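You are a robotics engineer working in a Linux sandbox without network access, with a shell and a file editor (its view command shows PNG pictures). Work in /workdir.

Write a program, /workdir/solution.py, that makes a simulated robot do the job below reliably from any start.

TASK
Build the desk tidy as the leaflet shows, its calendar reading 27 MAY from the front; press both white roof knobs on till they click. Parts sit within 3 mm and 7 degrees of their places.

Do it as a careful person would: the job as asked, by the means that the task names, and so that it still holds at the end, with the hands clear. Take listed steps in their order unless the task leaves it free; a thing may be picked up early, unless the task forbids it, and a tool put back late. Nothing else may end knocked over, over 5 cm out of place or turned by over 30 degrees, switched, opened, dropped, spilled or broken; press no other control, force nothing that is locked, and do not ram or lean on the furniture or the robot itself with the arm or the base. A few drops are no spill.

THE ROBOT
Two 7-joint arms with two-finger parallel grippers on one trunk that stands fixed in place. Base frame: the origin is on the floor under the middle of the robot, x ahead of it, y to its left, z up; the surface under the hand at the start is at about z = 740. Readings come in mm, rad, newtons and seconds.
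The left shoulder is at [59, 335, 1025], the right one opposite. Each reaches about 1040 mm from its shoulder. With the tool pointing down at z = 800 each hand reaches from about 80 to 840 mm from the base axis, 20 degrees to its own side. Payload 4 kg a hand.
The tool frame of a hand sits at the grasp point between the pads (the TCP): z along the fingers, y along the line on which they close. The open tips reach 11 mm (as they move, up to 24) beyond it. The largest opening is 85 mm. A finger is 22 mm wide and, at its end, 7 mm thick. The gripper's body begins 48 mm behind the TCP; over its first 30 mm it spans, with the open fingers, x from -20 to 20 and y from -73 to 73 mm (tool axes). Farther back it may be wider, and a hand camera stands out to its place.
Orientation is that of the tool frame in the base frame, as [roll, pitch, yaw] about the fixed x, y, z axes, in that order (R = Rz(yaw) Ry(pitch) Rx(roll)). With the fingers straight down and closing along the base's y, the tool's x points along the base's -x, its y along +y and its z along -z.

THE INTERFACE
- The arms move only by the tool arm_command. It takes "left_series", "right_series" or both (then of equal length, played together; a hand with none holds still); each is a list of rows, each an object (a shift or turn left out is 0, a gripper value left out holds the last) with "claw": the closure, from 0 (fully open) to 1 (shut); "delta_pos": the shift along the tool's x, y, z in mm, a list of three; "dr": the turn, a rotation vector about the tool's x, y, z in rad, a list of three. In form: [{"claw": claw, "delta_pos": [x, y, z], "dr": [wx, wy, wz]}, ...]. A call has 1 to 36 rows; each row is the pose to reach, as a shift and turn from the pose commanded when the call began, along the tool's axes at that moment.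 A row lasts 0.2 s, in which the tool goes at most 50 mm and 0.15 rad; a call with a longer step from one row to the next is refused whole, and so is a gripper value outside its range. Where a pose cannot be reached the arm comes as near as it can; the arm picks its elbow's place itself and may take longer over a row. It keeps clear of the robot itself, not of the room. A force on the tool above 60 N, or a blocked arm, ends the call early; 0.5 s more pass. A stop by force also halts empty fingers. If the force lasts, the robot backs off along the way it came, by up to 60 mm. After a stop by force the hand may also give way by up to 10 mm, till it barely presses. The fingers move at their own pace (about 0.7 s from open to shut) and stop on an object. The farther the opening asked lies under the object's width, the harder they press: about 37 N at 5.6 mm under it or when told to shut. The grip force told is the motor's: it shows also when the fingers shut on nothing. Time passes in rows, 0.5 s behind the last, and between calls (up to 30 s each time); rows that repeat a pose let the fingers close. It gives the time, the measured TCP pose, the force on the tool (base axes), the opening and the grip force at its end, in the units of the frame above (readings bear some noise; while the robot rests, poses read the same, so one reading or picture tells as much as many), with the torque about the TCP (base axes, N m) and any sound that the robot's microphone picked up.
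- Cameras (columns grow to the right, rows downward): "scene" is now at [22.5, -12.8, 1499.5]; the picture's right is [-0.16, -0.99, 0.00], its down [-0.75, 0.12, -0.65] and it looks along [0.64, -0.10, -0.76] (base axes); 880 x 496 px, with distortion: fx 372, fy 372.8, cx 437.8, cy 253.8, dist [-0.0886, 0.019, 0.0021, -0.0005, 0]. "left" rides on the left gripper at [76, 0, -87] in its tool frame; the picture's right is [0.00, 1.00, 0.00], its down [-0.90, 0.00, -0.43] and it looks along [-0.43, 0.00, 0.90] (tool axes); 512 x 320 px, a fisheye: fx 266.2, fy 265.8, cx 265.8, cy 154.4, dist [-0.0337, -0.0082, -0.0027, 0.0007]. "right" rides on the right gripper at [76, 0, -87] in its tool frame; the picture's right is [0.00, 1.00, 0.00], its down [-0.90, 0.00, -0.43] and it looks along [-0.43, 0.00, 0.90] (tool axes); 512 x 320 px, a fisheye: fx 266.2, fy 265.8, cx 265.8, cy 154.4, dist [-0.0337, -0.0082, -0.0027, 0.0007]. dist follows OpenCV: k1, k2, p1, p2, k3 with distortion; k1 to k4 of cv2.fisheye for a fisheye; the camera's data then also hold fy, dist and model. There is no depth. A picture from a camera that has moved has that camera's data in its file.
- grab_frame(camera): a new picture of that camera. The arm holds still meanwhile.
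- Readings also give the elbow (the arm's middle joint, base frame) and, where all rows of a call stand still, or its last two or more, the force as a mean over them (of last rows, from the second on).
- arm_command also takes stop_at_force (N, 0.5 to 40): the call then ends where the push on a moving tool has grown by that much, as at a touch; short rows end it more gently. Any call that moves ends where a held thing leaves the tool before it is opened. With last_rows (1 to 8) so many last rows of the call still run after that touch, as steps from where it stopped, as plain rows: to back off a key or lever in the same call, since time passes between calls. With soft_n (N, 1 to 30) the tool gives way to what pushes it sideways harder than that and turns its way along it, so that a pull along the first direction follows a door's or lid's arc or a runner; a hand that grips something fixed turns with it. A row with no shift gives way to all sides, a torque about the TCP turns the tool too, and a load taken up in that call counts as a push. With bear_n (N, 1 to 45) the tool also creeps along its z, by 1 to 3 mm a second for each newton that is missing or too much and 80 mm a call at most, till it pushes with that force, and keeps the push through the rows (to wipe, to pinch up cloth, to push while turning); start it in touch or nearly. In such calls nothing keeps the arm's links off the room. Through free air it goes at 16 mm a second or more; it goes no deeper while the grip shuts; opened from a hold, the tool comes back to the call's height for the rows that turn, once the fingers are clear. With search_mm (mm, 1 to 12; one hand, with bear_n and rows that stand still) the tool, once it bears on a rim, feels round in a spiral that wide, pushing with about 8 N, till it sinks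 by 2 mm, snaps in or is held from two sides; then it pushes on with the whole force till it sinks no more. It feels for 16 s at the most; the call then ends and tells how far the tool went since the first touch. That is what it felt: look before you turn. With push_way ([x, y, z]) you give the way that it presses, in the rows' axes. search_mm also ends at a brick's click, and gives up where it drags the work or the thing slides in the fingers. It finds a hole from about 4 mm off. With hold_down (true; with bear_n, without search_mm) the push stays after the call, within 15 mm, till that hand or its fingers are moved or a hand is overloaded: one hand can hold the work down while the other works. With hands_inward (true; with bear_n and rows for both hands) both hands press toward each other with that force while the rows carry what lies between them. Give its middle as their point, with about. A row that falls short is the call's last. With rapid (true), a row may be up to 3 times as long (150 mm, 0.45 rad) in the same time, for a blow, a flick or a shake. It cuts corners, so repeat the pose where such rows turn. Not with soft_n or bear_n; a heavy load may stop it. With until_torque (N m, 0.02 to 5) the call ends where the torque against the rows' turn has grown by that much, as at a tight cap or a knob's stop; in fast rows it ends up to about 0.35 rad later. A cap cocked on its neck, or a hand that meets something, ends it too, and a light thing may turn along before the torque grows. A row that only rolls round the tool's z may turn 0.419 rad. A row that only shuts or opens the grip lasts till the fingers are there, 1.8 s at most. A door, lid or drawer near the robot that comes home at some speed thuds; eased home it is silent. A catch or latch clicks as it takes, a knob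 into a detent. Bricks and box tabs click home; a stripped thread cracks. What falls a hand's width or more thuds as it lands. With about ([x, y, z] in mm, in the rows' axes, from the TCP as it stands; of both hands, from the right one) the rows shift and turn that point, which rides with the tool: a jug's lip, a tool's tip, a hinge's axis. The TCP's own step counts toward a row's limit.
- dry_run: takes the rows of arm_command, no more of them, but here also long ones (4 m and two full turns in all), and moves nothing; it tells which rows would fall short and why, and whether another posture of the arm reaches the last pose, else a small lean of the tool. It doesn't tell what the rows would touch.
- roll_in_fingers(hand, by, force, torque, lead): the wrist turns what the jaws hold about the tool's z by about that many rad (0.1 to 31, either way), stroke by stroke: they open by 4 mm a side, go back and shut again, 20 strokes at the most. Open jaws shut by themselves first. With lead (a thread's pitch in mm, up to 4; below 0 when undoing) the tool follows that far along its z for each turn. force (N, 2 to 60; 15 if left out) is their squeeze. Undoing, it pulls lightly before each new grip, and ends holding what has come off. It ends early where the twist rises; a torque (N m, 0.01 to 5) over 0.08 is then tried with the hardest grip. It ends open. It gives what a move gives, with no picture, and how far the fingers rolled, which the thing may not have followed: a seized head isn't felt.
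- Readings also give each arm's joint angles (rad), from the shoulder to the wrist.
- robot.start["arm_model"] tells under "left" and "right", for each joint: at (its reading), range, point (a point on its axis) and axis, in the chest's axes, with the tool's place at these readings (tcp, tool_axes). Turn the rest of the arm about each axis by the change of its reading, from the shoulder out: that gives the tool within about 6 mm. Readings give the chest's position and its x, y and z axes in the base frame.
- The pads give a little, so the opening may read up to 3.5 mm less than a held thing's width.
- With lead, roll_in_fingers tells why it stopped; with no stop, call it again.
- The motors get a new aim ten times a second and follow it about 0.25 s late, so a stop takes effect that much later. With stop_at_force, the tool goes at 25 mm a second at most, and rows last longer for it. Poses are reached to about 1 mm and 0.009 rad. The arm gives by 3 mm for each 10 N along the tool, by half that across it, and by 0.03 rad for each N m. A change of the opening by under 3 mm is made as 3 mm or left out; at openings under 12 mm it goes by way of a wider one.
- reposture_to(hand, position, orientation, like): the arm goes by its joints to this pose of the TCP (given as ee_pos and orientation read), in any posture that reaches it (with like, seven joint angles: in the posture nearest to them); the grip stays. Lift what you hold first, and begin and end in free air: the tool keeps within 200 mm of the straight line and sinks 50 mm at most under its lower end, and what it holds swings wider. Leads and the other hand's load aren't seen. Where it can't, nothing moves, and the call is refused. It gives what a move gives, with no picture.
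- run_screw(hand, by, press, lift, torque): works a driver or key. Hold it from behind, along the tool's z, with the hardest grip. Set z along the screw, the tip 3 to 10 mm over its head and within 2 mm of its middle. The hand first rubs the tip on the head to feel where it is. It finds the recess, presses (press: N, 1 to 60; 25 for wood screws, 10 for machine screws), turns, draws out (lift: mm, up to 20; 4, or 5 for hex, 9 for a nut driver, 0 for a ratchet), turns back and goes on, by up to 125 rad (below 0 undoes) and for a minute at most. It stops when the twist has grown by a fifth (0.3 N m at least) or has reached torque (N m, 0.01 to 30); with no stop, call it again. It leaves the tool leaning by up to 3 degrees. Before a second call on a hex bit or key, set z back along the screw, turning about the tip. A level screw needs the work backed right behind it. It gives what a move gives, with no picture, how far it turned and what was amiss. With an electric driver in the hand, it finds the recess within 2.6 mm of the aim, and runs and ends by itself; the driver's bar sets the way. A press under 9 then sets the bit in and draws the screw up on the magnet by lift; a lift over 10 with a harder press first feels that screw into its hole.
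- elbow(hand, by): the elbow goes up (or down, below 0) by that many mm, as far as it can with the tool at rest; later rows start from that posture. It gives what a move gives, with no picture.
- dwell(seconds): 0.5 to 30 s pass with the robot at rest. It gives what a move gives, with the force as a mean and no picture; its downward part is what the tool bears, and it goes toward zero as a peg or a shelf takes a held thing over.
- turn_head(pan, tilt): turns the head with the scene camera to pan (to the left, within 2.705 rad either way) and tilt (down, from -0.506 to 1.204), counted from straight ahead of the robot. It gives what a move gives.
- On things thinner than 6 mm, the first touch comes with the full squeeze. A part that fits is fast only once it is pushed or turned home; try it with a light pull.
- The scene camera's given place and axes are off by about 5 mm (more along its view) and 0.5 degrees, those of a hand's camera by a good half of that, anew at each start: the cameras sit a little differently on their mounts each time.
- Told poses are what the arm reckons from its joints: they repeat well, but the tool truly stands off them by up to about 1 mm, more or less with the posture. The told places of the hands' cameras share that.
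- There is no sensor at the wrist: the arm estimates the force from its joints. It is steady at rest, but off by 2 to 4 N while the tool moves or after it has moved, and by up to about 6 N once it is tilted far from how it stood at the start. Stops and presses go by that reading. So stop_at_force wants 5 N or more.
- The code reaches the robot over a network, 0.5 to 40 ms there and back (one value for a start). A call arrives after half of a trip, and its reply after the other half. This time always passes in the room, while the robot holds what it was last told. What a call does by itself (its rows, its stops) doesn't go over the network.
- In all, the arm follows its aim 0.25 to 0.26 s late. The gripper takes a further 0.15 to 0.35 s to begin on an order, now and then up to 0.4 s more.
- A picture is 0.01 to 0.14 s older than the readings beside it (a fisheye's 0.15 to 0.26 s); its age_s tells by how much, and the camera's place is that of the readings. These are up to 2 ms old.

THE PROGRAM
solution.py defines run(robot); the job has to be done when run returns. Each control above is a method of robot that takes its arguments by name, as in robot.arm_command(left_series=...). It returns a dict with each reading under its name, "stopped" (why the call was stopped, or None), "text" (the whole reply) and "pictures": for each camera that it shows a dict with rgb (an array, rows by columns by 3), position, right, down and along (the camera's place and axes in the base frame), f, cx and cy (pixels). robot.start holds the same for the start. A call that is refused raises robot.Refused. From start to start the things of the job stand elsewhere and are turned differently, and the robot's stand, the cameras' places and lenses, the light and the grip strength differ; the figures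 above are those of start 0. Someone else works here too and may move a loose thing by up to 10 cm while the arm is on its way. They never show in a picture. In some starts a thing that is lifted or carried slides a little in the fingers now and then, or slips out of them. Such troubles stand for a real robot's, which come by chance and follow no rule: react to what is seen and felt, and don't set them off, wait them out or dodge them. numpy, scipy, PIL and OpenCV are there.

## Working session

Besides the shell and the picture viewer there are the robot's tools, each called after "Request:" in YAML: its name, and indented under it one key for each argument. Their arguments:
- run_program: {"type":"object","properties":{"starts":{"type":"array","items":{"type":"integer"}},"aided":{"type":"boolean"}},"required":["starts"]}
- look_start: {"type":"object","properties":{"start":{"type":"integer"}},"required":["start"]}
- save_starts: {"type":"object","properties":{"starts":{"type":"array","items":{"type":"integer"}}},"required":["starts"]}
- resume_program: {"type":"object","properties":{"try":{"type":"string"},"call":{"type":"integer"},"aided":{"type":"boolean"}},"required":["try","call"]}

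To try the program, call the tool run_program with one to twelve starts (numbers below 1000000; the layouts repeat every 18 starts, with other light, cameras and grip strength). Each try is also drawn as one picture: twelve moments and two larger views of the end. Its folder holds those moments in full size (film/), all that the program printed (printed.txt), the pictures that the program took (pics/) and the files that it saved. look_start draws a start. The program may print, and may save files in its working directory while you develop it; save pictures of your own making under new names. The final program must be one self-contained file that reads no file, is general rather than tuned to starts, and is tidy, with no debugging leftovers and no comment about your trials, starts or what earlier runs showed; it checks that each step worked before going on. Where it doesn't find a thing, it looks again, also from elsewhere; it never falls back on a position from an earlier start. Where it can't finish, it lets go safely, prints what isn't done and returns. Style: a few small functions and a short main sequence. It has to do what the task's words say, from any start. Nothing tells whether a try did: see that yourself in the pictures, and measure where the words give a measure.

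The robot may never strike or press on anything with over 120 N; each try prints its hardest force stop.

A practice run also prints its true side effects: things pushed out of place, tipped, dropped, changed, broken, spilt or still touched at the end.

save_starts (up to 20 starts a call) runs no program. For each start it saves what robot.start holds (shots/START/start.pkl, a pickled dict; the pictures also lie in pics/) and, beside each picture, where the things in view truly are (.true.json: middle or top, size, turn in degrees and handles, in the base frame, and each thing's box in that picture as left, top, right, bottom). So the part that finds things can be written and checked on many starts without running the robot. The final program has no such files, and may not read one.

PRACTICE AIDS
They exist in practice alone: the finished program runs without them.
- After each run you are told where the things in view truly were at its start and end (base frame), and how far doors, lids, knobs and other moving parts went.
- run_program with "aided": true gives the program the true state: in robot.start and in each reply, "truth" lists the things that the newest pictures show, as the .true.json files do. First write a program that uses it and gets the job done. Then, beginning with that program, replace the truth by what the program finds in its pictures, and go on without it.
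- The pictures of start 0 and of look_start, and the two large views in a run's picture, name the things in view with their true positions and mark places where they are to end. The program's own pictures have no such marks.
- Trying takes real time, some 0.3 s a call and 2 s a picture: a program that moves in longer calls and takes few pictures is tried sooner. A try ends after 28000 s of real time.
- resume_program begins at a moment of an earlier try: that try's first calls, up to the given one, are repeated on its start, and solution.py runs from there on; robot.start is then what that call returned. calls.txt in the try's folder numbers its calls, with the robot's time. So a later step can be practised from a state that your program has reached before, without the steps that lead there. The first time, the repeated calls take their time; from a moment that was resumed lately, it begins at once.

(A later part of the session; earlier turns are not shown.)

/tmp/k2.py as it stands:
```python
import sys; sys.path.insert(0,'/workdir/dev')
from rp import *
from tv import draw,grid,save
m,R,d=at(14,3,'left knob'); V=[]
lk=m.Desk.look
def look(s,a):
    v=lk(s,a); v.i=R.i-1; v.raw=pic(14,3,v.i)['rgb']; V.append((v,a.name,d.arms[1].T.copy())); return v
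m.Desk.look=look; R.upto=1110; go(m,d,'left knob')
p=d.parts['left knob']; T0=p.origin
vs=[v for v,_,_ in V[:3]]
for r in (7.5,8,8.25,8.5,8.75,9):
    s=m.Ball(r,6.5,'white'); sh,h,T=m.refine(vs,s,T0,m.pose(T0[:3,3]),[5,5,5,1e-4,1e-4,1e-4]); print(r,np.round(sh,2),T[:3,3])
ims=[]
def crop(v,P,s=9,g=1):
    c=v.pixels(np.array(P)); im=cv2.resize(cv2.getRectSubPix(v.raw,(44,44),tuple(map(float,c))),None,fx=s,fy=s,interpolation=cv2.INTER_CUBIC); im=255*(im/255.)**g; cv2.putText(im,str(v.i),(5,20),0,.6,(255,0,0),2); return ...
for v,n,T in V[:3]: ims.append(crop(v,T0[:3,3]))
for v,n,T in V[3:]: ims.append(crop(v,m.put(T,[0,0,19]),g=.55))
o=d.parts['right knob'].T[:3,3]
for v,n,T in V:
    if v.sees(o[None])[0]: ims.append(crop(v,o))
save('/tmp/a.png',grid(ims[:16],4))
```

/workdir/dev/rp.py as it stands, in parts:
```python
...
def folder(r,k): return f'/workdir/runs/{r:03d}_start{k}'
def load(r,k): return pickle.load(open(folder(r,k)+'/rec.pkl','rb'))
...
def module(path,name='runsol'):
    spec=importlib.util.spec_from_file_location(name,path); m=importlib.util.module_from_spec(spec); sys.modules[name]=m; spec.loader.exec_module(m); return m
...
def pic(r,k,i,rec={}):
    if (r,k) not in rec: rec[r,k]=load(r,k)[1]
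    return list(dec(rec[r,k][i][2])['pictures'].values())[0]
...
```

```bash
cd /workdir/dev; cat src/70_job.py; cat tail.py resume.py rp.py lg.sh stats.py mock.py
```

```text
# ---------------------------------------------------------------- handling

def hand_room(desk, T, gap):
    """How far the hand has to rise from T to be free of everything, open or shut."""
    return max(desk.headroom(gripper(width), T, gap=gap) for width in (0, 40, OPEN))


def take_hold(arm, start, T, opening, width):
    """Comes in from start to round a part and shuts the fingers; tells whether they hold something that wide."""
    arm.move(start, start, width=opening)
    if arm.move(T, step=5, stop_at_force=10):
        arm.grip(0)
        NOTE("grip", width, arm.width)
        if max(width - 4, 1) < arm.width < width + 2:
            return True
    NOTE("missed", arm.reply["stopped"], arm.T[2, 3] - T[2, 3])
    arm.grip(opening)
    arm.move(start)
    return False


def attach(arm, part, grip, T):
    """Notes that a part is in the hand, which was sent to T for this grip; the pads have squared it up."""
    miss = twist(inv(arm.T) @ T) * [1, 0, 1, 0, 1, 0]
    part.parent, part.local, part.placed = arm, pose(miss[:3], miss[3:]) @ inv(grip.T), False
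    arm.held, arm.span = part, grip.width


def pick_up(desk, part):
    """Finds a part, grips it and lifts it; gives the planned step."""
    views = find(desk, part)
    step = plan(desk, part)
    arm, T, before = step.arm, step.take @ step.grip.T, part.T
    desk.travel(arm, arm.lifted(T, T[2, 3] + hand_room(desk, T, 15)), OPEN)
    if not settle(desk, [desk.look(arm), *views], part, [part.T]) and not part.racked:
        raise Mishap("it is no longer where it was")
    T, rise, part.origin = part.T @ inv(before) @ T, desk.lift(part), part.T
    if not take_hold(arm, arm.lifted(T, max(arm.aim[2, 3], T[2, 3])), T, step.opening, step.grip.width):
        raise Mishap("the fingers missed it")
    attach(arm, part, step.grip, T)
    arm.move(raised(T, 12), step=6) and arm.move(raised(T, rise), step=20)
    return step


def measure_held(desk, arm, views):
    """Fits the held part's pose in the fingers, which leave it free only along their pads."""
    part, pads = arm.held, aimed(15 * Z, Y, Z)
    views = [view.seen_from(view.hands[desk.arms.index(arm)].T @ pads) for view in views]
    T = inv(pads) @ part.local
    starts = [spin(Z, a * DEG) @ T for a in ([0] if part.shape is KNOB else range(-24, 25, 4))]
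    slid = search(views[0], [Body(part.shape)], starts, 14)[0][1]
    results = [refine(views, part.shape, U, np.eye(4), [2, 2, 0.3, 0.004, 0.004, 0.04]) for U in (T, slid)]
    shares, hue, U = results[int(np.mean(results[1][0]) > np.mean(results[0][0]) + 0.05)]
    NOTE("held", np.round([r[0] for r in results], 2).ravel(), hue, twist(U @ inv(T)) / [1, 1, 1, DEG, DEG, DEG])
    part.local = pads @ U


def post_watcher(desk, arm, lowest):
    """Brings the other hand to where it sees the held part from the side, out of the way down to a tool pose."""
    part, watcher = Body(arm.held.shape, arm.held.T), desk.other(arm)
    hands = [Body(gripper(OPEN), T) for T in between(raised(arm.T, 100), lowest, 5)]
    for T in itertools.islice(desk.viewpoints(watcher, part, 235, keep_off=hands), 4):
        try:
            return desk.travel(watcher, T, OPEN)
        except Mishap as why:
            NOTE("watcher", why)
    desk.park(watcher)


def side_views(desk, arm):
    """The other hand's view of the tidy, if it is watching, brought into line with what this hand has measured."""
    watcher, tidy = desk.other(arm), desk.tidy()
    if watcher.aim is watcher.rest:
        return []
    view = desk.look(watcher)
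    view.camera = copy.copy(watcher.camera)
    shares = fit([view], tidy, {view.camera: [1.5] * 3 + [0.004] * 3}, desk.things(*tidy))
    NOTE("side", np.round(shares, 2), put(view.told @ watcher.camera.T @ inv(view.T), desk.base.middle) - desk.base.middle)
    return [view]


def hand_over(desk, part, step):
    """Passes the held part to the other hand; gives that hand's step."""
    giver, (taker, grip, opening) = step.arm, step.then[:3]
    desk.travel(giver, step.leave @ inv(part.local))
    post_watcher(desk, giver, giver.aim)
    views = [desk.look(taker), desk.look(giver)]
    measure_held(desk, giver, views)
    desk.travel(taker, part.T @ grip.T @ pose(-Z * BACK_OFF), OPEN)
    measure_held(desk, giver, [desk.look(taker), desk.look(giver)])
    T = part.T @ grip.T
    if not take_hold(taker, T @ pose(-Z * BACK_OFF), T, opening, grip.width):
        raise Mishap("the other hand missed it")
    giver.release()
    attach(taker, part, grip, T)
    giver.grip(min(step.grip.width + 16, OPEN))
    giver.move(giver.aim @ pose(-Z * BACK_OFF), step=15)
    return step.then


def let_go(desk, arm, width):
    """Opens the fingers and takes the hand up and away."""
    arm.move(arm.T)
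    arm.release()
    arm.grip(min(width, OPEN))
    arm.move(raised(arm.aim, hand_room(desk, arm.aim, 12)), step=15)


def lay_down(desk, arm, place):
    """Lays the held part on the table."""
    part = arm.held
    desk.travel(arm, raised(place @ inv(part.local), desk.headroom(part.shape, place) + 20))
    measure_held(desk, arm, [desk.look(arm)])
    T = place @ inv(part.local)
    arm.move(raised(T, 10), step=5, stop_at_force=10) and arm.feel(raised(T, -0.5), force=7)
    let_go(desk, arm, arm.span + 16)
    part.T = raised(place, TABLE_TOP - put(place, part.shape.frame)[:, 2].min())


def put_away(desk, arm):
    """Lays a held part that cannot be set in on a free spot, as flat as the grip allows."""
    part, options = arm.held, []
    arm.move(raised(arm.aim, desk.headroom(part.shape, part.T)), step=5, stop_at_force=20)
    middle = part.local @ pose(part.shape.middle)
    for at, *angles in itertools.product(free_spots(desk, part), range(0, 360, 45), range(125, 181, 11), range(0, 360, 45)):
        T = pose(turn=Rotation.from_euler("ZYZ", angles, True).as_matrix())
        T = pose(at - (T @ middle)[:3, 3]) @ T
        rise = TABLE_TOP + 1 - min(put(body.T, body.shape.box_corners)[:, 2].min() for body in arm.bodies(T))
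        options.append((rise / 3 + arm.strain(raised(T, rise)) + arm.strain(raised(T, rise + 80)), raised(T, rise)))
    lay_down(desk, arm, min(options, key=lambda o: o[0])[1] @ part.local)


FEELERS = [(0, 0)] * 2 + [(r * np.cos(a), r * np.sin(a)) for r, n in ((0.8, 4), (1.4, 6)) for a in np.arange(n) * 2 * np.pi / n]


def lower(desk, arm, part, aside):
    """Leads the held part down its way, shifted a little to the side, till it is there or touches."""
    goal, end = desk.goal(part) @ pose([*aside, 0]), part.way[-1]
    height = (inv(goal) @ part.T)[2, 3] + 2.5
    way = [W for W in part.way if W[2, 3] < height] or [end]
    over = pose([*way[0][:2, 3], height], way[0][:3, :3])
    arm.move(raised(arm.aim, 2.5), goal @ over @ inv(part.local), step=5)
    arm.feel(*(goal @ W @ inv(part.local) for W in [*way, raised(end, 0 if end[2, 3] else -2)]))
    NOTE("lower", tuple(aside), (inv(goal) @ part.T)[2, 3] - end[2, 3], arm.force, arm.reply["stopped"])


def is_down(desk, arm, part):
    short = (inv(desk.goal(part)) @ part.T)[2, 3] - part.way[-1][2, 3]
    return short < (9 if part.shape is KNOB else 1.6 if arm.reply["stopped"] else 2.2)


def press_on(desk, arm, part):
    """Presses the held knob down its peg."""
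    arm.feel(raised(desk.goal(part), -12) @ inv(part.local), force=30)
    NOTE("press", (inv(desk.goal(part)) @ part.T)[2, 3], arm.force, arm.reply["text"][-300:])


def measure_both(desk, arm, views):
    """Measures the tidy and the held part, with a new picture from each hand."""
    views.append(desk.look(arm))
    measure_tidy(desk, views[-3:])
    measure_held(desk, arm, side_views(desk, arm) + views[-1:])


def line_up(desk, arm, part):
    """Brings the held part to just over its place; gives the views taken on the way."""
    def over(height):
        return raised(desk.goal(part) @ part.way[0] @ inv(part.local), height)

    mouth = desk.headroom(part.shape, desk.goal(part) @ part.way[0], gap=3.5)
    desk.travel(arm, over(mouth + 32))
    views = desk.stereo(arm)
    if np.mean(measure_tidy(desk, views)) < 0.5 and not find_tidy(desk, views):
        spot_tidy(desk)
        raise Mishap("the tidy is no longer where it was")
    arm.move(over(mouth + 32), over(mouth + 14), step=15)
    post_watcher(desk, arm, over(0))
    for _ in range(3):
        measure_both(desk, arm, views)
        if np.dot(apart(arm.T, over(mouth + 14)), [1, 70]) < 4:
            break
        arm.move(over(mouth + 14), step=5)
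    return views


def set_in(desk, arm, part):
    """Sets the held part in its place. Where it meets a rim, it is measured again and tried a little to the side."""
    views = line_up(desk, arm, part)
    for aside in FEELERS:
        lower(desk, arm, part, aside)
        if is_down(desk, arm, part):
            break
        measure_both(desk, arm, views)
        if is_down(desk, arm, part):
            break
    else:
        arm.move(raised(arm.aim, desk.headroom(part.shape, part.T)), step=5, stop_at_force=20)
        raise Mishap("it does not go in")
    if part.shape is KNOB:
        press_on(desk, arm, part)
    let_go(desk, arm, let_go_width(arm.span))
    part.parent, part.placed = desk.base, True
    part.T = desk.goal(part) @ pose(part.way[-1][:3, 3] * [1, 1, 0])
    if part.push and part.way[-1][1, 3] < -2:
        push_home(desk, arm, part)


def push_home(desk, arm, part):
    """Pushes a part to the back with the shut fingers."""
    desk.make_way(arm)
    goal = desk.goal(part)
    short = min((inv(goal) @ part.T)[1, 3], 0)
    tips = np.array([0, part.shape.lo[1] - (14.5 if part.shape is DRAWER else 6.7), part.shape.lo[2] + part.push + tip_reach(0)])
    start, end = (goal @ aimed(tips + Y * y, -Z, Y * np.sign(arm.aim[:3, 1] @ goal[:3, 1])) for y in (short - 6, 0.6))
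    above = raised(start, hand_room(desk, start, 10))
    arm.move(above, above, width=0)
    arm.move(start, step=5, stop_at_force=10) and arm.feel(end, force=8)
    NOTE("push", (inv(end) @ arm.T)[:3, 3], arm.reply["stopped"])
    arm.move(pose(-5 * goal[:3, 1]) @ arm.aim, above, step=15)
    part.T = goal


def examine(desk, arm, parts):
    """Looks at the tidy from two places and measures the given parts in it afresh; gives their shares."""
    above = arm.lifted(arm.aim, arm.aim[2, 3] + hand_room(desk, arm.aim, 25))
    arm.move(above, above, width=OPEN)
    views = desk.stereo(arm) if desk.other(arm).aim is desk.other(arm).rest else [desk.look(arm)]
    measure_tidy(desk, views)
    views += side_views(desk, arm)
    free = {part: [1.5, 1.5, 1.5, *[1e-4 if part.shape is KNOB else 0.02] * 3] for part in parts}
    return fit(views, parts, free, desk.things(*parts))


def sits_well(desk, arm, part):
    share = examine(desk, arm, [part])[0]
    off = twist(inv(desk.base.T @ part.place) @ part.T)
    NOTE("SITS", part.name, share, off / [1, 1, 1, DEG, DEG, DEG])
    if part.shape.size[:2].min() < 12 and part.on is None:
        part.local = part.place
    return share > 0.35 and np.linalg.norm(off[:3]) < 2.8 and np.linalg.norm(off[3:]) < 5 * DEG


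def deliver(desk, part, step):
    """Does with the held part what the step says; tells whether it has been set in."""
    if step.then:
        step = hand_over(desk, part, step)
    if not step.final:
        return lay_down(desk, step.arm, step.leave)
    part.local = part.local @ inv(step.leave) @ desk.goal(part)
    for last in (False, False, True):
        try:
            set_in(desk, step.arm, part)
            return True
        except Mishap as why:
            if last or not step.arm.held:
                raise
            print(f"{part.name}: {why}; trying again")


def install(desk, part):
    """Puts one part in its place and sees that it sits there."""
    for _ in range(12):
        try:
            for arm in desk.arms:
                if arm.held:
                    put_away(desk, arm)
            step = pick_up(desk, part)
            if deliver(desk, part, step):
                if not sits_well(desk, (step.then or step).arm, part):
                    NOTE("BAD", part.name)
                return
        except Mishap as why:
            NOTE("MISHAP", why)
            print(f"{part.name}: {why}; trying again")
    raise Trouble(f"the {part.name} would not go in its place")


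def bring_round(desk):
    """Slides the tidy by its back wall till it faces the robot, where both hands reach all of it."""
    wall = desk.parts["back wall"]
    for _ in range(4):
        route = np.array(drag_route(desk))
        if len(route) < 6:
            return
        options = []
        for arm, grip in itertools.product(desk.arms, wall.holds):
            tools = route @ wall.place @ grip.T
            smooth = np.abs(np.diff(arm.posture(tools), axis=0)).max(1) < 0.7
            tools = tools[:np.argmin(np.r_[smooth, False]) + 1]
            cost = arm.strain(tools).mean() + arm.strain(raised(tools[[0, -1]], 50)).sum() + grip.cost
            if desk.room([Body(gripper(22), T) for T in tools[::3]], *desk.tidy()) > 3:
                options.append((cost + 3 * (arm.aim is arm.rest) - 2 * len(tools), arm, grip, tools))
        cost, arm, grip, tools = min(options, key=lambda o: o[0], default=[np.inf] * 4)
        if cost == np.inf:
            return
        NOTE("dragging", arm.name, len(tools), len(route), cost)
        desk.travel(arm, raised(tools[0], 40))
        if take_hold(arm, arm.aim, tools[0], 26, grip.width):
            arm.move(*tools, step=10)
            desk.base.T = route[np.argmin([np.dot(apart(T, arm.T), [1, 70]) for T in tools])]
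            arm.grip(26)
            arm.move(raised(arm.aim, 40))
        wall.local = wall.place
        sits_well(desk, arm, wall)


def build(desk):
    for part in desk.parts.values():
        if not part.placed:
            install(desk, part)
            if part.shape is BACK_WALL:
                bring_round(desk)


def withdraw(desk):
    """Lays down whatever is still held, and takes both hands out of the way."""
    for arm in sorted(desk.arms, key=lambda arm: arm.held is not None):
        try:
            if arm.held:
                put_away(desk, arm)
            desk.park(arm)
        except (Trouble, desk.robot.Refused) as why:
            print("Not withdrawn:", why)


def run(robot):
    desk = Desk(robot)
    try:
        survey(desk)
        rough = desk.base.middle
        for arm in desk.arms:
            calibrate(desk, arm)
        correct_survey(desk, (desk.base.middle - rough) * [1, 1, 0])
        build(desk)
    except (Trouble, robot.Refused) as why:
        print("Stopped:", why)
        print("Not done:", ", ".join(part.name for part in desk.parts.values() if not part.placed))
    withdraw(desk)


import pickle, time, traceback
np.set_printoptions(precision=2, suppress=True, linewidth=220)
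_L = {}


def _fmt(w):
    return "%.2f" % w if isinstance(w, (float, np.floating)) else "(%s)" % ",".join(map(_fmt, w)) if isinstance(w, tuple) else str(w)


def NOTE(*words):
    print("%d@%.0f" % (len(_L["rec"]), _L.get("t", 0)), *map(_fmt, words), file=_L["f"], flush=True)


class _Rec:
    def __init__(self, robot):
        self.r, self.start, self.Refused = robot, robot.start, robot.Refused

    def __getattr__(self, name):
        def call(**kw):
            try:
                out = getattr(self.r, name)(**kw)
            except self.Refused as e:
                _L["rec"].append((name, kw, str(e)))
                NOTE("REFUSED", name, e)
                raise
            _L["t"] = out.get("time_s", _L.get("t", 0))
            keep = dict(out)
            keep["pictures"] = {k: dict(p, rgb=cv2.imencode(".png", p["rgb"])[1].tobytes()) for k, p in out.get("pictures", {}).items()}
            _L["rec"].append((name, kw, keep))
            extra = [k for k in out if "sound" in k or "heard" in k]
            if extra:
                NOTE("SOUND", [out[k] for k in extra])
            if out.get("stopped") and "stop_at_force" not in kw:
                NOTE("STOPPED", name, out["stopped"])
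            return out
        return call


_run, _install = run, install


def install(desk, part):
    NOTE("=====", part.name)
    _L["states"][part.name] = len(_L["rec"]), _state(desk)
    _install(desk, part)
    if part.name == STOP_AFTER:
        raise Trouble("dev stop")


STOP_AFTER = None
RESUME = None
_NAMES = "table leaflet mat rack stand base".split()


def _state(desk):
    return copy.deepcopy(dict(
        bodies={n: getattr(desk, n).local for n in _NAMES},
        parts={n: (None if p.local is None else p.T, p.placed, p.home, p.origin) for n, p in desk.parts.items()},
        cams=[(c.local, c.grey, c.bright) for c in [desk.head, *(a.camera for a in desk.arms)]],
        arms=[(None if a.aim is a.rest else a.aim, a.mount) for a in desk.arms]))


def _restore(robot, state, start):
    now, robot.start = robot.dwell(seconds=0.5), start
    desk = Desk(robot)
    for n, T in state["bodies"].items():
        getattr(desk, n).local = T
    for n, (T, placed, home, origin) in state["parts"].items():
        p = desk.parts[n]
        p.placed, p.home, p.origin, p.parent = placed, home, origin, desk.base if placed else None
        if T is not None:
            p.T = T
    for c, s in zip([desk.head, *(a.camera for a in desk.arms)], state["cams"]):
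        c.local, c.grey, c.bright = s
    for a, (aim, mount) in zip(desk.arms, state["arms"]):
        a.read(now)
        a.aim, a.mount = a.rest if aim is None else aim, mount
    return desk


def experiment(desk):
    build(desk)


def run(robot):
    _L.update(f=open("log.txt", "w"), rec=[], states={})
    t0 = time.time()
    try:
        if RESUME:
            try:
                experiment(_restore(_Rec(robot), *RESUME))
            except Trouble as why:
                NOTE("TROUBLE", why)
        else:
            _run(_Rec(robot))
    except Exception:
        NOTE("CRASH", traceback.format_exc())
        print(traceback.format_exc()[-300:])
    finally:
        NOTE("END real", time.time() - t0)
        pickle.dump((robot.start, _L["rec"]), open("rec.pkl", "wb"))
        pickle.dump((_L["states"], RESUME), open("states.pkl", "wb"))
# resume.py run start "part name" [experiment file]: builds ../solution.py to go on from that part
import sys,pickle,base64,subprocess
from rp import folder,load
r,k,name=int(sys.argv[1]),int(sys.argv[2]),sys.argv[3]
states,old=pickle.load(open(folder(r,k)+'/states.pkl','rb')); n,state=states[name]
start=old[1] if old else load(r,k)[0]
start={a:b for a,b in start.items() if a not in('truth',)}; start['pictures']={c:{a:b for a,b in p.items() if a!='rgb'} for c,p in start['pictures'].items()}
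subprocess.run(['./build.sh','tail.py'])
with open('../solution.py','a') as f:
    f.write('\nimport base64\nRESUME = pickle.loads(base64.b64decode(%r))\n'%base64.b64encode(pickle.dumps((state,start))))
    for x in sys.argv[4:]: f.write(open(x).read())
print('call',n, 'refused before:',sum(isinstance(c[2],str) for c in load(r,k)[1][:n]))
# replay of a recorded run: rp(run, start, upto) -> module, locals of the innermost frames
import sys, pickle, importlib.util, glob, cv2, numpy as np, io, types, os
sys.path.insert(0,'/workdir/dev')
np.set_printoptions(precision=2,suppress=True,linewidth=200)
class Refused(Exception): pass
class Stop(BaseException): pass
def folder(r,k): return f'/workdir/runs/{r:03d}_start{k}'
def load(r,k): return pickle.load(open(folder(r,k)+'/rec.pkl','rb'))
def dec(rep):
    if isinstance(rep,str): return rep
    rep=dict(rep); rep['pictures']={n:dict(p,rgb=cv2.imdecode(np.frombuffer(p['rgb'],np.uint8),1)) for n,p in rep.get('pictures',{}).items()}; return rep
class Replay:
    Refused=Refused
    def __init__(s,r,k,upto):
        s.start,s.rec=load(r,k); s.i=0; s.upto=upto
    def __getattr__(s,name):
        def call(**kw):
            if s.i>=s.upto or s.i>=len(s.rec):
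                f=sys._getframe(1); s.frames={}
                while f: s.frames.setdefault(f.f_code.co_name,dict(f.f_locals)); f=f.f_back
                s.next=(name,kw); raise Stop
            n,k0,rep=s.rec[s.i]; s.i+=1
            assert n==name,(s.i,n,name)
            if isinstance(rep,str): raise Refused(rep)
            return dec(rep)
        return call
def rp(r,k,upto=1e9,own=True,verbose=False):
    spec=importlib.util.spec_from_file_location('runsol',folder(r,k)+'/solution.py' if own else '/workdir/solution.py'); m=importlib.util.module_from_spec(spec); sys.modules['runsol']=m; spec.loader.exec_module(m)
    R=Replay(r,k,upto)
    m.NOTE=lambda *w: print(R.i,*map(m._fmt,w)) if verbose else None
    try: m._run(R)
    except Stop: pass
    return m,R
def module(path,name='runsol'):
    spec=importlib.util.spec_from_file_location(name,path); m=importlib.util.module_from_spec(spec); sys.modules[name]=m; spec.loader.exec_module(m); return m
def at(r,k,name,upto=1e9,own=True,verbose=False):
    """the desk as it was when that part's turn came"""
    m=module(folder(r,k)+'/solution.py' if own else '/workdir/solution.py'); R=Replay(r,k,upto)
    states,old=pickle.load(open(folder(r,k)+'/states.pkl','rb')); n,state=states[name]
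    last=[c[2] for c in R.rec[:n] if not isinstance(c[2],str) and 'left_ee_pos' in c[2]][-1]
    fake=types.SimpleNamespace(dwell=lambda seconds:last)
    d=m._restore(fake,state,old[1] if old else R.start); d.robot=R; R.i=n
    for a in d.arms: a.robot=R
    m.NOTE=lambda *w: print(R.i,*map(m._fmt,w)) if verbose else None
    return m,R,d
def go(m,d,name):
    try: m._install(d,d.parts[name])
    except Stop: pass
    except m.Trouble as e: print('Trouble',e)
def pic(r,k,i,rec={}):
    if (r,k) not in rec: rec[r,k]=load(r,k)[1]
    return list(dec(rec[r,k][i][2])['pictures'].values())[0]
def calls(r,k,a,b,thing='zzz'):
    for i,(n,kw,rep) in list(enumerate(load(r,k)[1]))[a:b]:
        if isinstance(rep,str): print(i,n,'REFUSED',rep,kw); continue
        h=kw.get('hand') or kw.get('camera') or ([x[:-7] for x in kw if x.endswith('_series')] or [''])[0]
        s=''
        if h in('left','right') and h+'_ee_pos' in rep: s='%s %s w%.1f F%s'%(np.array(rep[h+'_ee_pos']),np.degrees(rep[h+'_orientation']).round(1),rep[h+'_grip_width'],np.array(rep[h+'_contact_force']))
        print(i,n,h,len(kw.get(h+'_series',[])) or '',s,(rep.get('stopped') or '')[:14],*[(t['centre'],t['yaw'],t.get('tilt')) for t in rep.get('truth',[]) if thing in t['name']],rep.get('time_s',''))
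if __name__=='__main__':
    calls(*map(int,sys.argv[1:5]),*sys.argv[5:])
#!/bin/bash
# lg.sh run start from [to-pattern]
sed -n "/===== $3/,/${4:-END real}/p" /workdir/runs/$(printf %03d $1)_start$2/log.txt | grep -v "${X:- tidy \| shares \| side }" | sed 's/stopped in row \([0-9]*\).*/STOP\1/; s/stopped.*: the held.*/LEFT/; s/  */ /g' | cut -c1-140
import sys,re,glob
r=int(sys.argv[1]); what=sys.argv[2].split(',')
for f in sorted(glob.glob(f'/workdir/runs/{r:03d}_start*/log.txt')):
    part=''; out=[]
    for l in open(f):
        w=l.replace('[',' ').replace(']',' ').split()
        if len(w)<2: continue
        if w[1]=='=====': part=' '.join(w[2:])
        if w[1]=='held' and 'held' in what:
            t=list(map(float,w[-6:]))
            if max(map(abs,t[:2]))>2.5 or abs(t[5])>2.5: out.append(f'{w[0]} {part} held {t[0]:.1f},{t[1]:.1f},{t[5]:.1f}')
        if w[1]=='SITS' and 'sits' in what:
            t=list(map(float,w[-7:]))
            if t[0]<.55 or max(map(abs,t[1:4]))>1.2 or max(map(abs,t[4:]))>2: out.append(f'{w[0]} {part} SITS '+','.join('%.1f'%x for x in t))
        if w[1]=='lower' and 'lower' in what and float(w[3])>1.6: out.append(f'{w[0]} {part} lower {w[2]} {w[3]}')
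        if w[1]=='push' and 'push' in what and max(abs(float(x)) for x in w[2:5])>1.2: out.append(f'{w[0]} {part} push '+','.join(w[2:5]))
        if w[1] in('MISHAP','BAD','SOUND','missed','CRASH','SHORT') and 'bad' in what: out.append(f'{w[0]} {part} '+' '.join(w[1:9]))
    print(f.split('/')[-2][4:],'; '.join(out))
# kinematic mock: perfect vision, checks planning and travel
from t10 import *
import sol, traceback
class Refused(Exception): pass
class M:
    Refused=Refused
    def __init__(s,k):
        s.start=R(k).start; s.st=dict(s.start); s.t=0; s.n=0; s.desk=None
    def setT(s,h,T):
        s.st[h+'_ee_pos']=T[:3,3]; s.st[h+'_orientation']=Rotation.from_matrix(T[:3,:3]).as_euler('xyz'); a=s.desk.arms[HANDS.index(h)]; q=a.posture(T)
        if np.isnan(q).any(): print('   UNREACHABLE',h,T[:3,3].round(),[f.name for f in traceback.extract_stack()[-6:-2]])
        else: s.st[h+'_joint angles']=q*a.signs
    def out(s): s.n+=1; return dict(s.st,stopped=None,text='')
    def reposture_to(s,hand,position,orientation,like):
        s.t+=.8+abs(np.array(like)-s.st[hand+'_joint angles']).max()/.32
        s.setT(hand,pose(position,Rotation.from_euler('xyz',orientation).as_matrix())); return s.out()
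    def arm_command(s,**kw):
        h=[h for h in HANDS if h+'_series' in kw][0]; rows=kw[h+'_series']; a=s.desk.arms[HANDS.index(h)]; s.t+=.5+.2*len(rows)
        s.setT(h,a.aim@pose(rows[-1]['delta_pos'],rows[-1]['dr']))
        if 'claw' in rows[-1]: s.st[h+'_grip_width']=85*(1-rows[-1]['claw']) or W[0]; s.t+=.7
        return s.out()
    def dwell(s,seconds): s.t+=seconds; return s.out()
W=[0]; DBG={}
def go(k,lay,verbose):
    m=M(k); d=Desk(m); m.desk=d
    sol.NOTE=lambda *w: print('  ',*[('%.1f'%x if isinstance(x,float) else x) for x in w]) if w[0] in verbose and (w[0]!='plan' or not w[8] or w[4] or max(w[10])>20) else None
    for a in d.arms: d.park(a)
    for n,T in lay.items(): (d.parts[n] if n in d.parts else getattr(d,n)).local=T
    for n in [*RACKED,'back wall']: d.parts[n].home=d.parts[n].T
    Desk.look=lambda s,a: (m.dwell(.5),None)[1]
    def sv(desk,arm):
        w=desk.other(arm)
        if arm.held:
            if w.aim is w.rest: print('   NO WATCHER',arm.held.name)
            elif 'watch' in verbose:
                e=(w.T@w.mount)[:3,3]-arm.held.middle; print('   watch',arm.held.name,'d %.0f'%np.linalg.norm(e),'face %.2f'%abs(unit(e)@arm.T[:3,1]),'up %.2f'%unit(e)[2])
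        return []
    sol.side_views=sv
    sol.recognise=sol.settle=sol.read_prints=lambda *a: True
    sol.measure_tidy=lambda *a:[1]; sol.measure_held=lambda *a:None; sol.fit=lambda *a:[1]
    th=sol.take_hold
    def t(arm,S,T,o,w): W[0]=w; r=th(arm,S,T,o,w); W[0]=0; return r
    sol.take_hold=t
    try:
        for p in d.parts.values():
            t0=time.time(); install(d,p)
            if p.shape is BACK_WALL: bring_round(d)
            if 'time' in verbose: print('  ',p.name,'sim %.0f cpu %.1f'%(m.t,time.time()-t0))
        print(k,'OK sim %.0f calls %d'%(m.t,m.n))
    except Trouble as e: print(k,'FAIL',p.name,e,[f.name+str(f.lineno) for f in traceback.extract_tb(e.__traceback__)][2:]); DBG.update(d=d,e=e)
    sol.take_hold=th
def layout(k):
    L=pickle.load(open(f'/tmp/lay{k}.pkl','rb')); D=data(k); K={p.name:p for p in kit()}
    for n,m in NAMES.items():
        t=truth(D,n)
        if t: L[m]=tpose(t[0],BASE if m=='base' else K[m].shape)
    c=L['cream cube']; L['cream cube']=pose(c[:3,3],Z*(-np.pi/2+(heading(c)+np.pi/4)%(np.pi/2)-np.pi/4))@spin(X,-np.pi/2)
    L['roof'][2,3]=753
    return L
if __name__=='__main__':
    for k in map(int,sys.argv[2:]): go(k,layout(k),sys.argv[1].split(','))
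```

```bash
cd /workdir/dev; ls ../runs; ./lg.sh 14 3 "roof" | head -70; cat /tmp/k3.py; cat util.py
```

```text
002_start1
003_start4
004_start1
005_start4
006_start1
007_start17
007_start5
007_start6
008_start0
008_start1
008_start10
008_start11
008_start2
008_start3
008_start4
008_start5
008_start6
008_start7
008_start8
008_start9
009_start12
009_start2
009_start3
009_start7
010_start2
010_start3
010_start7
011_start0
011_start1
011_start5
012_start0
012_start1
012_start5
013_start0
013_start1
013_start5
013_start6
013_start7
013_start8
014_start0
014_start1
014_start12
014_start2
014_start3
014_start5
014_start7
014_start9
946@1510 ===== roof
953@1520 settle roof 0.78 0.82 1
953@1520 plan roof right slack 0.00 w 58 final True tilts [15. 15.]
956@1524 settle roof 0.81 0.86 1
959@1528 grip 58 58.10
993@1613 held [0.86 0.86] 0.88 [ 0.04 0.07 0.19 0.03 -0.03 -0.24]
1005@1632 settle roof 0.86 0.96 1
1005@1632 handover 7.62 [370.94 170.16 907.88] [ 0.09 0.15 -0.98] [-0.43 -0.75 -0.5 ]
1005@1632 plan roof left slack 0.00 w 58 final True tilts [15. 15.]
1005@1632 plan roof right slack 0.00 w 58.00 final False tilts [54. 54.]
1010@1647 settle roof 0.53 0.80 1
1013@1652 grip 58.00 58.10
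1021@1671 held [0.86 0.89 0.86 0.89] 0.90 [-0.24 -0.44 0.2 0.09 -0.02 0.09]
1026@1675 held [0.76 0.89 0.74 0.89] 0.88 [ 0.36 0.52 0.11 -0.08 0.03 0.07]
1029@1682 grip 58 58.10
1049@1717 held [0.73 0.92 0.73 0.92] 0.93 [-0.34 -0.45 0.19 -0.08 -0.5 -0.23]
1051@1722 lower (0,0) 0.12 [2.1 1.4 5.7] None
1059@1728 SITS roof 0.82 [-0.08 0.36 0.17 0.92 0.24 -0.16]
1059@1728 ===== left knob
1066@1738 settle left knob 0.55 0.80 1
1066@1738 plan left knob right slack 0.00 w 15 final True tilts [0. 0.]
1069@1742 settle left knob 0.55 0.80 1
1072@1746 grip 15 16.70
1089@1771 held [0.38 0.57 0.57 0.72] 0.19 [ -8.6 -10.64 0.26 -0. 0. -0. ]
1094@1776 held [0.63 0.78 0.61 0.12] 0.14 [-0.05 -0.13 0.09 -0. 0. 0. ]
1096@1779 lower (0,0) 15.00 [-1.5 -0.3 -0.6] STOP10
1100@1782 held [0.57 0.62 0.67 0.62] 0.32 [-0.47 -0.71 0.05 -0. 0. 0. ]
1102@1785 lower (0,0) 15.70 [-1.9 -1.8 -1.9] STOP6
1106@1788 held [0.57 0.52 0.63 0.52] 0.33 [-1.03 -1.42 0.11 -0. 0. 0. ]
1108@1791 lower (0.80,0.00) 17.20 [-1.1 -1.5 -0.3] STOP5
1112@1794 held [0.63 0.48 0.6 0.48] 0.32 [-0.56 -0.17 -0.16 0. -0. -0. ]
1114@1797 lower (0.00,0.80) 17.29 [-1.9 -2.5 0.1] STOP6
1118@1800 held [0.5 0.48 0.5 0.48] 0.34 [ 0.37 0.03 0.15 -0. 0. 0. ]
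1120@1802 lower (-0.80,0.00) 17.41 [-2.3 -2.1 0.3] STOP5
1124@1805 held [0.57 0.5 0.6 0.5 ] 0.34 [ 0. 0.04 0.02 -0. 0. 0. ]
1126@1808 lower (-0.00,-0.80) 17.59 [-2.8 -1.7 -1.1] STOP6
1130@1811 held [0.67 0.32 0.57 0.35] 0.33 [-0.3 -0.64 0.07 -0. 0. 0. ]
1132@1814 lower (1.40,0.00) 18.36 [ 0.1 -1.5 -0.3] STOP6
1136@1817 held [0.57 0.55 0.57 0.55] 0.32 [ 0.23 0.21 0.05 -0. 0. -0. ]
1138@1820 lower (0.70,1.21) 17.92 [-1.1 -2.5 0.9] STOP6
1142@1823 held [0.63 0.55 0.63 0.55] 0.33 [ 0.17 0.43 0.01 -0. 0. -0. ]
1144@1826 lower (-0.70,1.21) 17.68 [-1.3 -1.2 0.8] STOP5
1148@1829 held [0.58 0.55 0.58 0.55] 0.33 [ 0.13 0.26 -0.06 0. -0. -0. ]
1150@1832 lower (-1.40,0.00) 17.32 [-2.3 0.1 -0.7] STOP5
1154@1834 held [0.7 0.5 0.67 0.45] 0.32 [-0.64 -0.37 -0.16 0. -0. -0. ]
1156@1837 lower (-0.70,-1.21) 17.73 [-1.9 -0.8 -0.5] STOP6
1160@1840 held [0.59 0.42 0.62 0.42] 0.32 [-0.56 -0.59 -0.15 0. -0. -0. ]
1162@1843 lower (0.70,-1.21) 18.68 [-2.2 -0.9 -0.5] STOP5
1166@1846 held [0.61 0.48 0.57 0.5 ] 0.31 [ 0.46 -0.72 -0.14 0. -0. 0. ]
1192@1909 held [0.78 0.52] 0.29 [ 1.7 2.54 0.31 -0. 0. 0. ]
1204@1923 settle left knob 0.55 0.85 1
1204@1923 plan left knob right slack 0.00 w 15 final True tilts [29. 14.]
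1207@1926 settle left knob 0.45 0.83 1
1210@1931 grip 15 16.30
1246@2028 held [0.55 0.12] 0.14 [-1.88 0.27 0.08 0. -0. 0. ]
1259@2047 settle left knob 0.35 0.41 1
1267@2058 settle left knob 0.15 0.01 1
1271@2066 guess left knob 0.40 [403.56 192.95 746.5 ]
1277@2071 settle left knob 0.47 0.22 1
1277@2071 guess left knob 0.01 [290.28 72.17 746.5 ]
1280@2078 guess left knob 0.07 [411.08 196.84 746.5 ]
1286@2085 settle left knob 0.23 0.38 1
1286@2085 guess left knob 0.01 [673.56 -66.82 746.5 ]
1289@2089 guess left knob 0.10 [409.56 195.31 746.5 ]
1289@2089 guess left knob 0.04 [340.46 651.22 746.5 ]
1292@2094 guess left knob 0.09 [259.13 -78.12 746.5 ]
1298@2100 settle left knob 0.10 0.02 1
1298@2100 guess left knob 0.05 [241.54 285.34 746.5 ]
1301@2104 guess left knob 0.00 [ 612.61 -303.8 752.5 ]
1301@2104 guess left knob 0.00 [ 721.34 -233.1 752.5 ]
exec(open('/tmp/k2.py').read().split('vs=[v for')[0])
def outline(v,C,r0=8.3):
    e=m.unit(v.eye-C); up=m.unit(m.Z-e*e[2]); side=np.cross(up,e); out=[]
    for a in np.radians(np.arange(0,360,20)):
        dvec=np.cos(a)*up+np.sin(a)*side; t=np.arange(6,11,.1); tg=np.cross(dvec,e)
        prof=sum(v.sample(v.pixels(C+t[:,None]*dvec+s*tg)[None],v.raw.astype(np.float32))[0] for s in(-.6,0,.6))
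        prof=cv2.GaussianBlur(prof,(1,0),0,sigmaY=2.5); g=np.linalg.norm(np.gradient(np.log(prof+10),axis=0),axis=1)
        out.append(t[g.argmax()])
    return np.array(out),np.degrees(np.arccos(e[2]))
np.set_printoptions(precision=1)
C=np.array([437.8,-147.15,747.3])
for v,n,T in V[:3]: print(v.i,*outline(v,C))
T=V[3][2]; print('grip pose',R.rec[1071][2]['right_ee_pos'],'tip',m.tip_reach(16.7))
g=R.rec[1071][2]; G=m.pose(g['right_ee_pos'],m.Rotation.from_euler('xyz',g['right_orientation']).as_matrix()); c=m.put(m.inv(G),C); print(c); c[1]=0
for v,n,T in V[3:8]: print(v.i,n,*outline(v,m.put(T,c)))
import sys,json,glob,os
sys.path.insert(0,'/workdir/dev')
from lib0 import *
def load(f):
    j=json.load(open(f[:-4]+'.json')); j['rgb']=cv2.imread(f)[...,::-1].copy(); return Cam(j)
def tri(cams,uvs):
    A=np.zeros((3,3));b=np.zeros(3)
    for c,uv in zip(cams,uvs):
        d=c.ray(uv)[0];M=np.eye(3)-np.outer(d,d);A+=M;b+=M@c.pos
    P=np.linalg.solve(A,b)
    return P,max(np.linalg.norm(c.project(P)-uv) for c,uv in zip(cams,uvs))
def rect(c,O,ex,ey,w,h,s,interp=cv2.INTER_CUBIC):
    u,v=np.meshgrid(np.arange(int(w*s))/s,np.arange(int(h*s))/s)
    P=np.array(O)+u[...,None]*np.array(ex)+v[...,None]*np.array(ey)
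    m=c.project(P).astype(np.float32)
    return cv2.remap(c.rgb,m[...,0],m[...,1],interp),m
def save(f,im): cv2.imwrite(f,np.ascontiguousarray(np.clip(im,0,255).astype(np.uint8)[...,::-1]))
def data(k):
    D=pickle.load(open(f'/workdir/runs/008_start{k}/data.pkl','rb'))
    for v in D.values():
        for p in v: p['rgb']=cv2.imdecode(np.frombuffer(p['rgb'],np.uint8),1)
    return D
KS=[0,1,2,3,4,5,6,7,8,9,11]
```

```bash
cd /workdir/dev; cat /tmp/k2.py; cat > /tmp/k4.py <<'E'
from rp import *
import os
R=load(14,3)[1]
idx=[i for i in range(1059,1110) if R[i][0]=='grab_frame']
print([(i,R[i][1]) for i in idx])
m=module(folder(14,3)+'/solution.py')
ims=[]
for i in idx[:9]:
    p=pic(14,3,i); ims.append(p['rgb'][...,::-1])
while len(ims)%3: ims.append(ims[0]*0)
cv2.imwrite('/tmp/a.png',np.vstack([np.hstack(ims[i:i+3]) for i in range(0,len(ims),3)]))
E
rm -f /tmp/a.png; PYTHONPATH=. python3 /tmp/k4.py; ls ../runs/014_start3 ../start0 ../start0/pics
```

```text
import sys; sys.path.insert(0,'/workdir/dev')
from rp import *
from tv import draw,grid,save
m,R,d=at(14,3,'left knob'); V=[]
lk=m.Desk.look
def look(s,a):
    v=lk(s,a); v.i=R.i-1; v.raw=pic(14,3,v.i)['rgb']; V.append((v,a.name,d.arms[1].T.copy())); return v
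m.Desk.look=look; R.upto=1110; go(m,d,'left knob')
p=d.parts['left knob']; T0=p.origin
vs=[v for v,_,_ in V[:3]]
for r in (7.5,8,8.25,8.5,8.75,9):
    s=m.Ball(r,6.5,'white'); sh,h,T=m.refine(vs,s,T0,m.pose(T0[:3,3]),[5,5,5,1e-4,1e-4,1e-4]); print(r,np.round(sh,2),T[:3,3])
ims=[]
def crop(v,P,s=9,g=1):
    c=v.pixels(np.array(P)); im=cv2.resize(cv2.getRectSubPix(v.raw,(44,44),tuple(map(float,c))),None,fx=s,fy=s,interpolation=cv2.INTER_CUBIC); im=255*(im/255.)**g; cv2.putText(im,str(v.i),(5,20),0,.6,(255,0,0),2); return im
for v,n,T in V[:3]: ims.append(crop(v,T0[:3,3]))
for v,n,T in V[3:]: ims.append(crop(v,m.put(T,[0,0,19]),g=.55))
o=d.parts['right knob'].T[:3,3]
for v,n,T in V:
    if v.sees(o[None])[0]: ims.append(crop(v,o))
save('/tmp/a.png',grid(ims[:16],4))
../runs/014_start3:
calls.txt
film
film.png
log.txt
pics
printed.txt
rec.pkl
solution.py
states.pkl

../start0:
pics

../start0/pics:
000_left.json
000_left.png
000_right.json
000_right.png
000_scene.json
000_scene.pngTraceback (most recent call last):
  File "/tmp/k4.py", line 1, in <module>
    from rp import *
  File "/workdir/dev/rp.py", line 2, in <module>
    import sys, pickle, importlib.util, glob, cv2, numpy as np, io, types, os
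ModuleNotFoundError: No module named 'cv2'
```

View /tmp/a.png

```text
The path /tmp/a.png does not exist. Please provide a valid path.
```

```bash
cd /workdir/dev; echo $PYTHONPATH; sed -i '1i import sys; sys.path.insert(0,"/workdir/dev")' /tmp/k4.py; python3 /tmp/k4.py
```

```text
[(1062, {'camera': 'right'}), (1065, {'camera': 'right'}), (1068, {'camera': 'right'}), (1077, {'camera': 'right'}), (1080, {'camera': 'right'}), (1086, {'camera': 'right'}), (1088, {'camera': 'left'}), (1091, {'camera': 'right'}), (1093, {'camera': 'left'}), (1097, {'camera': 'right'}), (1099, {'camera': 'left'}), (1103, {'camera': 'right'}), (1105, {'camera': 'left'}), (1109, {'camera': 'right'})]
```

View /tmp/a.png

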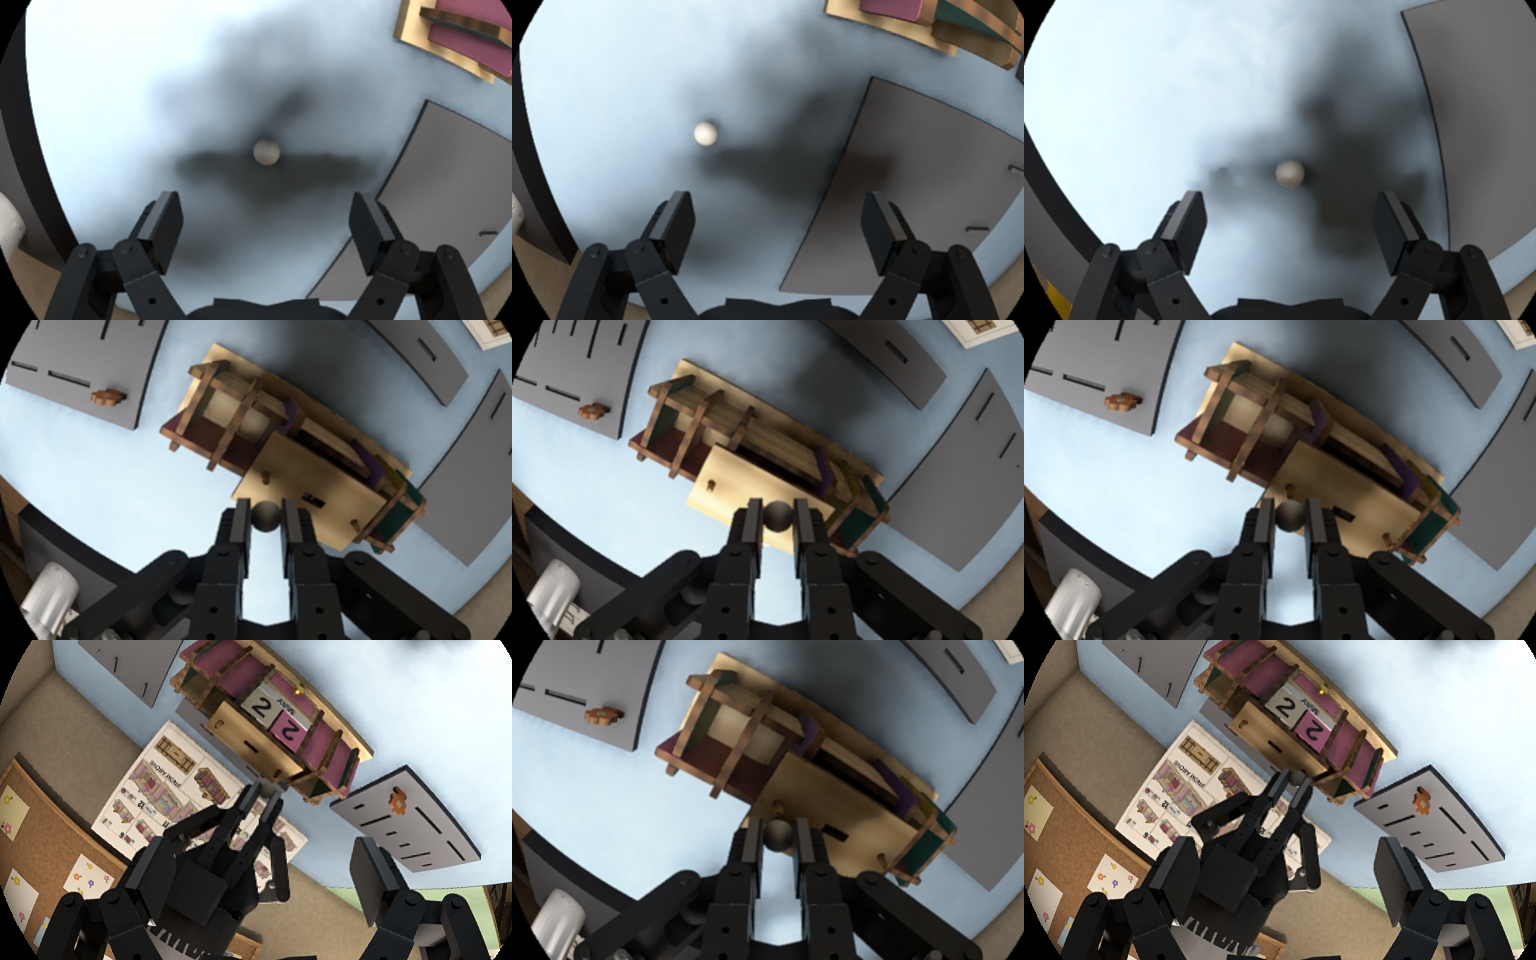

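```bash
cd /workdir/dev; ./lg.sh 14 0 "left end wall" | head -40; python3 stats.py 14 held | cut -c1-700; cat tv.py | head -40
```

```text
169@310 ===== left end wall
176@320 settle left end wall 0.86 0.80 1
176@320 plan left end wall left slack 0.00 w 6 final True tilts [0. 0.]
179@325 settle left end wall 0.82 0.80 1
182@330 grip 6 6.00
184@332 STOPPED arm_command STOP4
184@332 MISHAP it slipped out of the fingers
191@339 settle left end wall 0.09 0.10 1
194@342 guess left end wall 0.32 [722.38 405.71 743. ]
200@347 settle left end wall 0.82 0.96 1
200@347 handover -0.31 [501.92 256. 888.08] [-0.23 -0.66 -0.71] [ 0.55 0.18 -0.81]
200@347 plan left end wall right slack 0.00 w 6 final True tilts [15. 15.]
200@347 plan left end wall left slack 0.00 w 76.00 final False tilts [29. 29.]
203@358 settle left end wall 0.77 0.96 1
206@362 grip 76.00 76.00
215@380 held [0.83 0.81 0.83 0.81] 0.64 [ 0.36 -0.36 0.19 0.18 -0.02 0.18]
220@387 held [0.93 0.85 0.29 0.06] 0.92 [-0.13 -0.03 -0.06 0.44 -0.03 -0.36]
223@393 grip 6 6.00
225@396 travel left 3 3.83 8.67
225@396 travel left 3 3.83 8.67
225@396 travel left 3 3.83 8.67
225@396 MISHAP the left arm has no free way
226@402 travel left 3 3.66 8.78
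226@402 MISHAP the left arm has no free way
227@405 travel left 3 3.66 8.78
227@405 MISHAP the left arm has no free way
228@408 travel left 3 3.66 8.78
228@408 MISHAP the left arm has no free way
229@411 travel left 3 3.66 8.78
229@411 MISHAP the left arm has no free way
230@414 travel left 3 3.66 8.78
230@414 MISHAP the left arm has no free way
231@418 travel left 3 3.66 8.78
231@418 MISHAP the left arm has no free way
232@420 travel left 3 3.66 8.78
232@420 MISHAP the left arm has no free way
233@423 travel left 3 3.66 8.78
233@423 MISHAP the left arm has no free way
234@427 travel left 3 3.66 8.78
234@427 MISHAP the left arm has no free way
start0 
start1 
start12 
start2 
start3 402@651 right divider held 1.2,3.9,1.2; 1089@1771 left knob held -8.6,-10.6,-0.0; 1192@1909 left knob held 1.7,2.5,0.0
start5 165@303 right tall wall held 0.5,6.1,0.5; 280@458 left front panel held 0.5,2.9,0.2; 403@631 right divider held -0.4,3.7,-0.7; 456@709 drawer held 0.1,0.7,-3.6; 542@848 green bar held 2.1,3.0,2.0
start7 114@228 left tall wall held -1.3,5.7,0.5; 157@283 right tall wall held -1.1,11.7,-0.4; 318@510 right front panel held 0.3,4.5,-1.8
start9 182@312 left end wall held -1.4,6.3,-0.5; 311@496 right front panel held 0.8,4.9,0.2; 817@1309 cream cube held 1.0,2.5,0.6; 1135@1816 roof held -0.5,1.7,-4.2
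import sys,json,glob,pickle,time
sys.path.insert(0,'/workdir/dev')
from sol import *
np.set_printoptions(precision=2,suppress=True,linewidth=200)
KS=[0,1,2,3,4,5,6,7,8,9,11]
def data(k,r=8):
    D=pickle.load(open(f'/workdir/runs/{r:03d}_start{k}/data.pkl','rb'))
    for v in D.values():
        for p in v: p['rgb']=cv2.imdecode(np.frombuffer(p['rgb'],np.uint8),1)
    return D
def mk(p,mount): 
    if p['model']=='fisheye':
        tool=pose(*p['tool']); v=View(p,tool@p.get('camera',CAM0),mount,[Body(gripper(round(p.get('width',85)),1),tool)]); v.tool=tool
    else: v=View(p,picture_pose(p),mount)
    v.raw=p['rgb']; return v
CAM0=aimed([76.3,0,-86.1],[-.4305,0,.9026],np.array([-.9026,0,-.4305]))
def truth(D,n): return sorted([t for t in D['scene'][0]['truth'] if t['name']==n],key=lambda t:-t['centre'][1])
def tpose(t,shape): return pose(t['centre'],Z*t['yaw']*DEG)@pose(-shape.middle)
def save(f,im): cv2.imwrite(f,np.ascontiguousarray(np.clip(im,0,255).astype(np.uint8)[...,::-1]))
def draw(v,bodies,s=4,crop=None,others=(),size=None,gain=1):
    im=cv2.resize(np.clip(getattr(v,'raw',v.rgb)*float(gain),0,255).astype(np.uint8),None,fx=s,fy=s,interpolation=cv2.INTER_CUBIC); al=[]
    for b in bodies:
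        P=put(b.T,v.edge_points(b,[*bodies,*others])[:,:3])
        uv=(v.pixels(P)+.5)*s-.5
        for u in uv: cv2.circle(im,(int(u[0]*16),int(u[1]*16)),16,(255,0,0),-1,cv2.LINE_AA,4)
    if size:
        c=(v.pixels(bodies[0].middle if crop is None else np.array(crop,float))+.5)*s
        im=cv2.getRectSubPix(im,size,(float(c[0]),float(c[1])))
    return im
def grid(ims,n):
    ims=list(ims)
    while len(ims)%n: ims.append(ims[0]*0)
    return np.vstack([np.hstack(ims[i:i+n]) for i in range(0,len(ims),n)])
def rect(v,O,ex,ey,w,h,s):
    a,b=np.meshgrid(np.arange(int(w*s))/s,np.arange(int(h*s))/s)
    return cv2.remap(getattr(v,'raw',v.rgb),v.pixels(np.array(O)+a[...,None]*np.array(ex)+b[...,None]*np.array(ey)).astype(np.float32),None,cv2.INTER_CUBIC)
def calib(D,h):
    m=Camera(); vs=[mk(p,m) for p in D['cal'+h]]; b=Body(BASE,tpose(truth(D,'desk tidy base')[0],BASE))
    q=fit(vs,[b],{b:[5,5,2,.004,.004,.05],m:[3,3,3,.006,.006,.006]},reaches=(8,6,5,4,3,2,1.5,1.5,1.5))
    return m,b,vs,q
```

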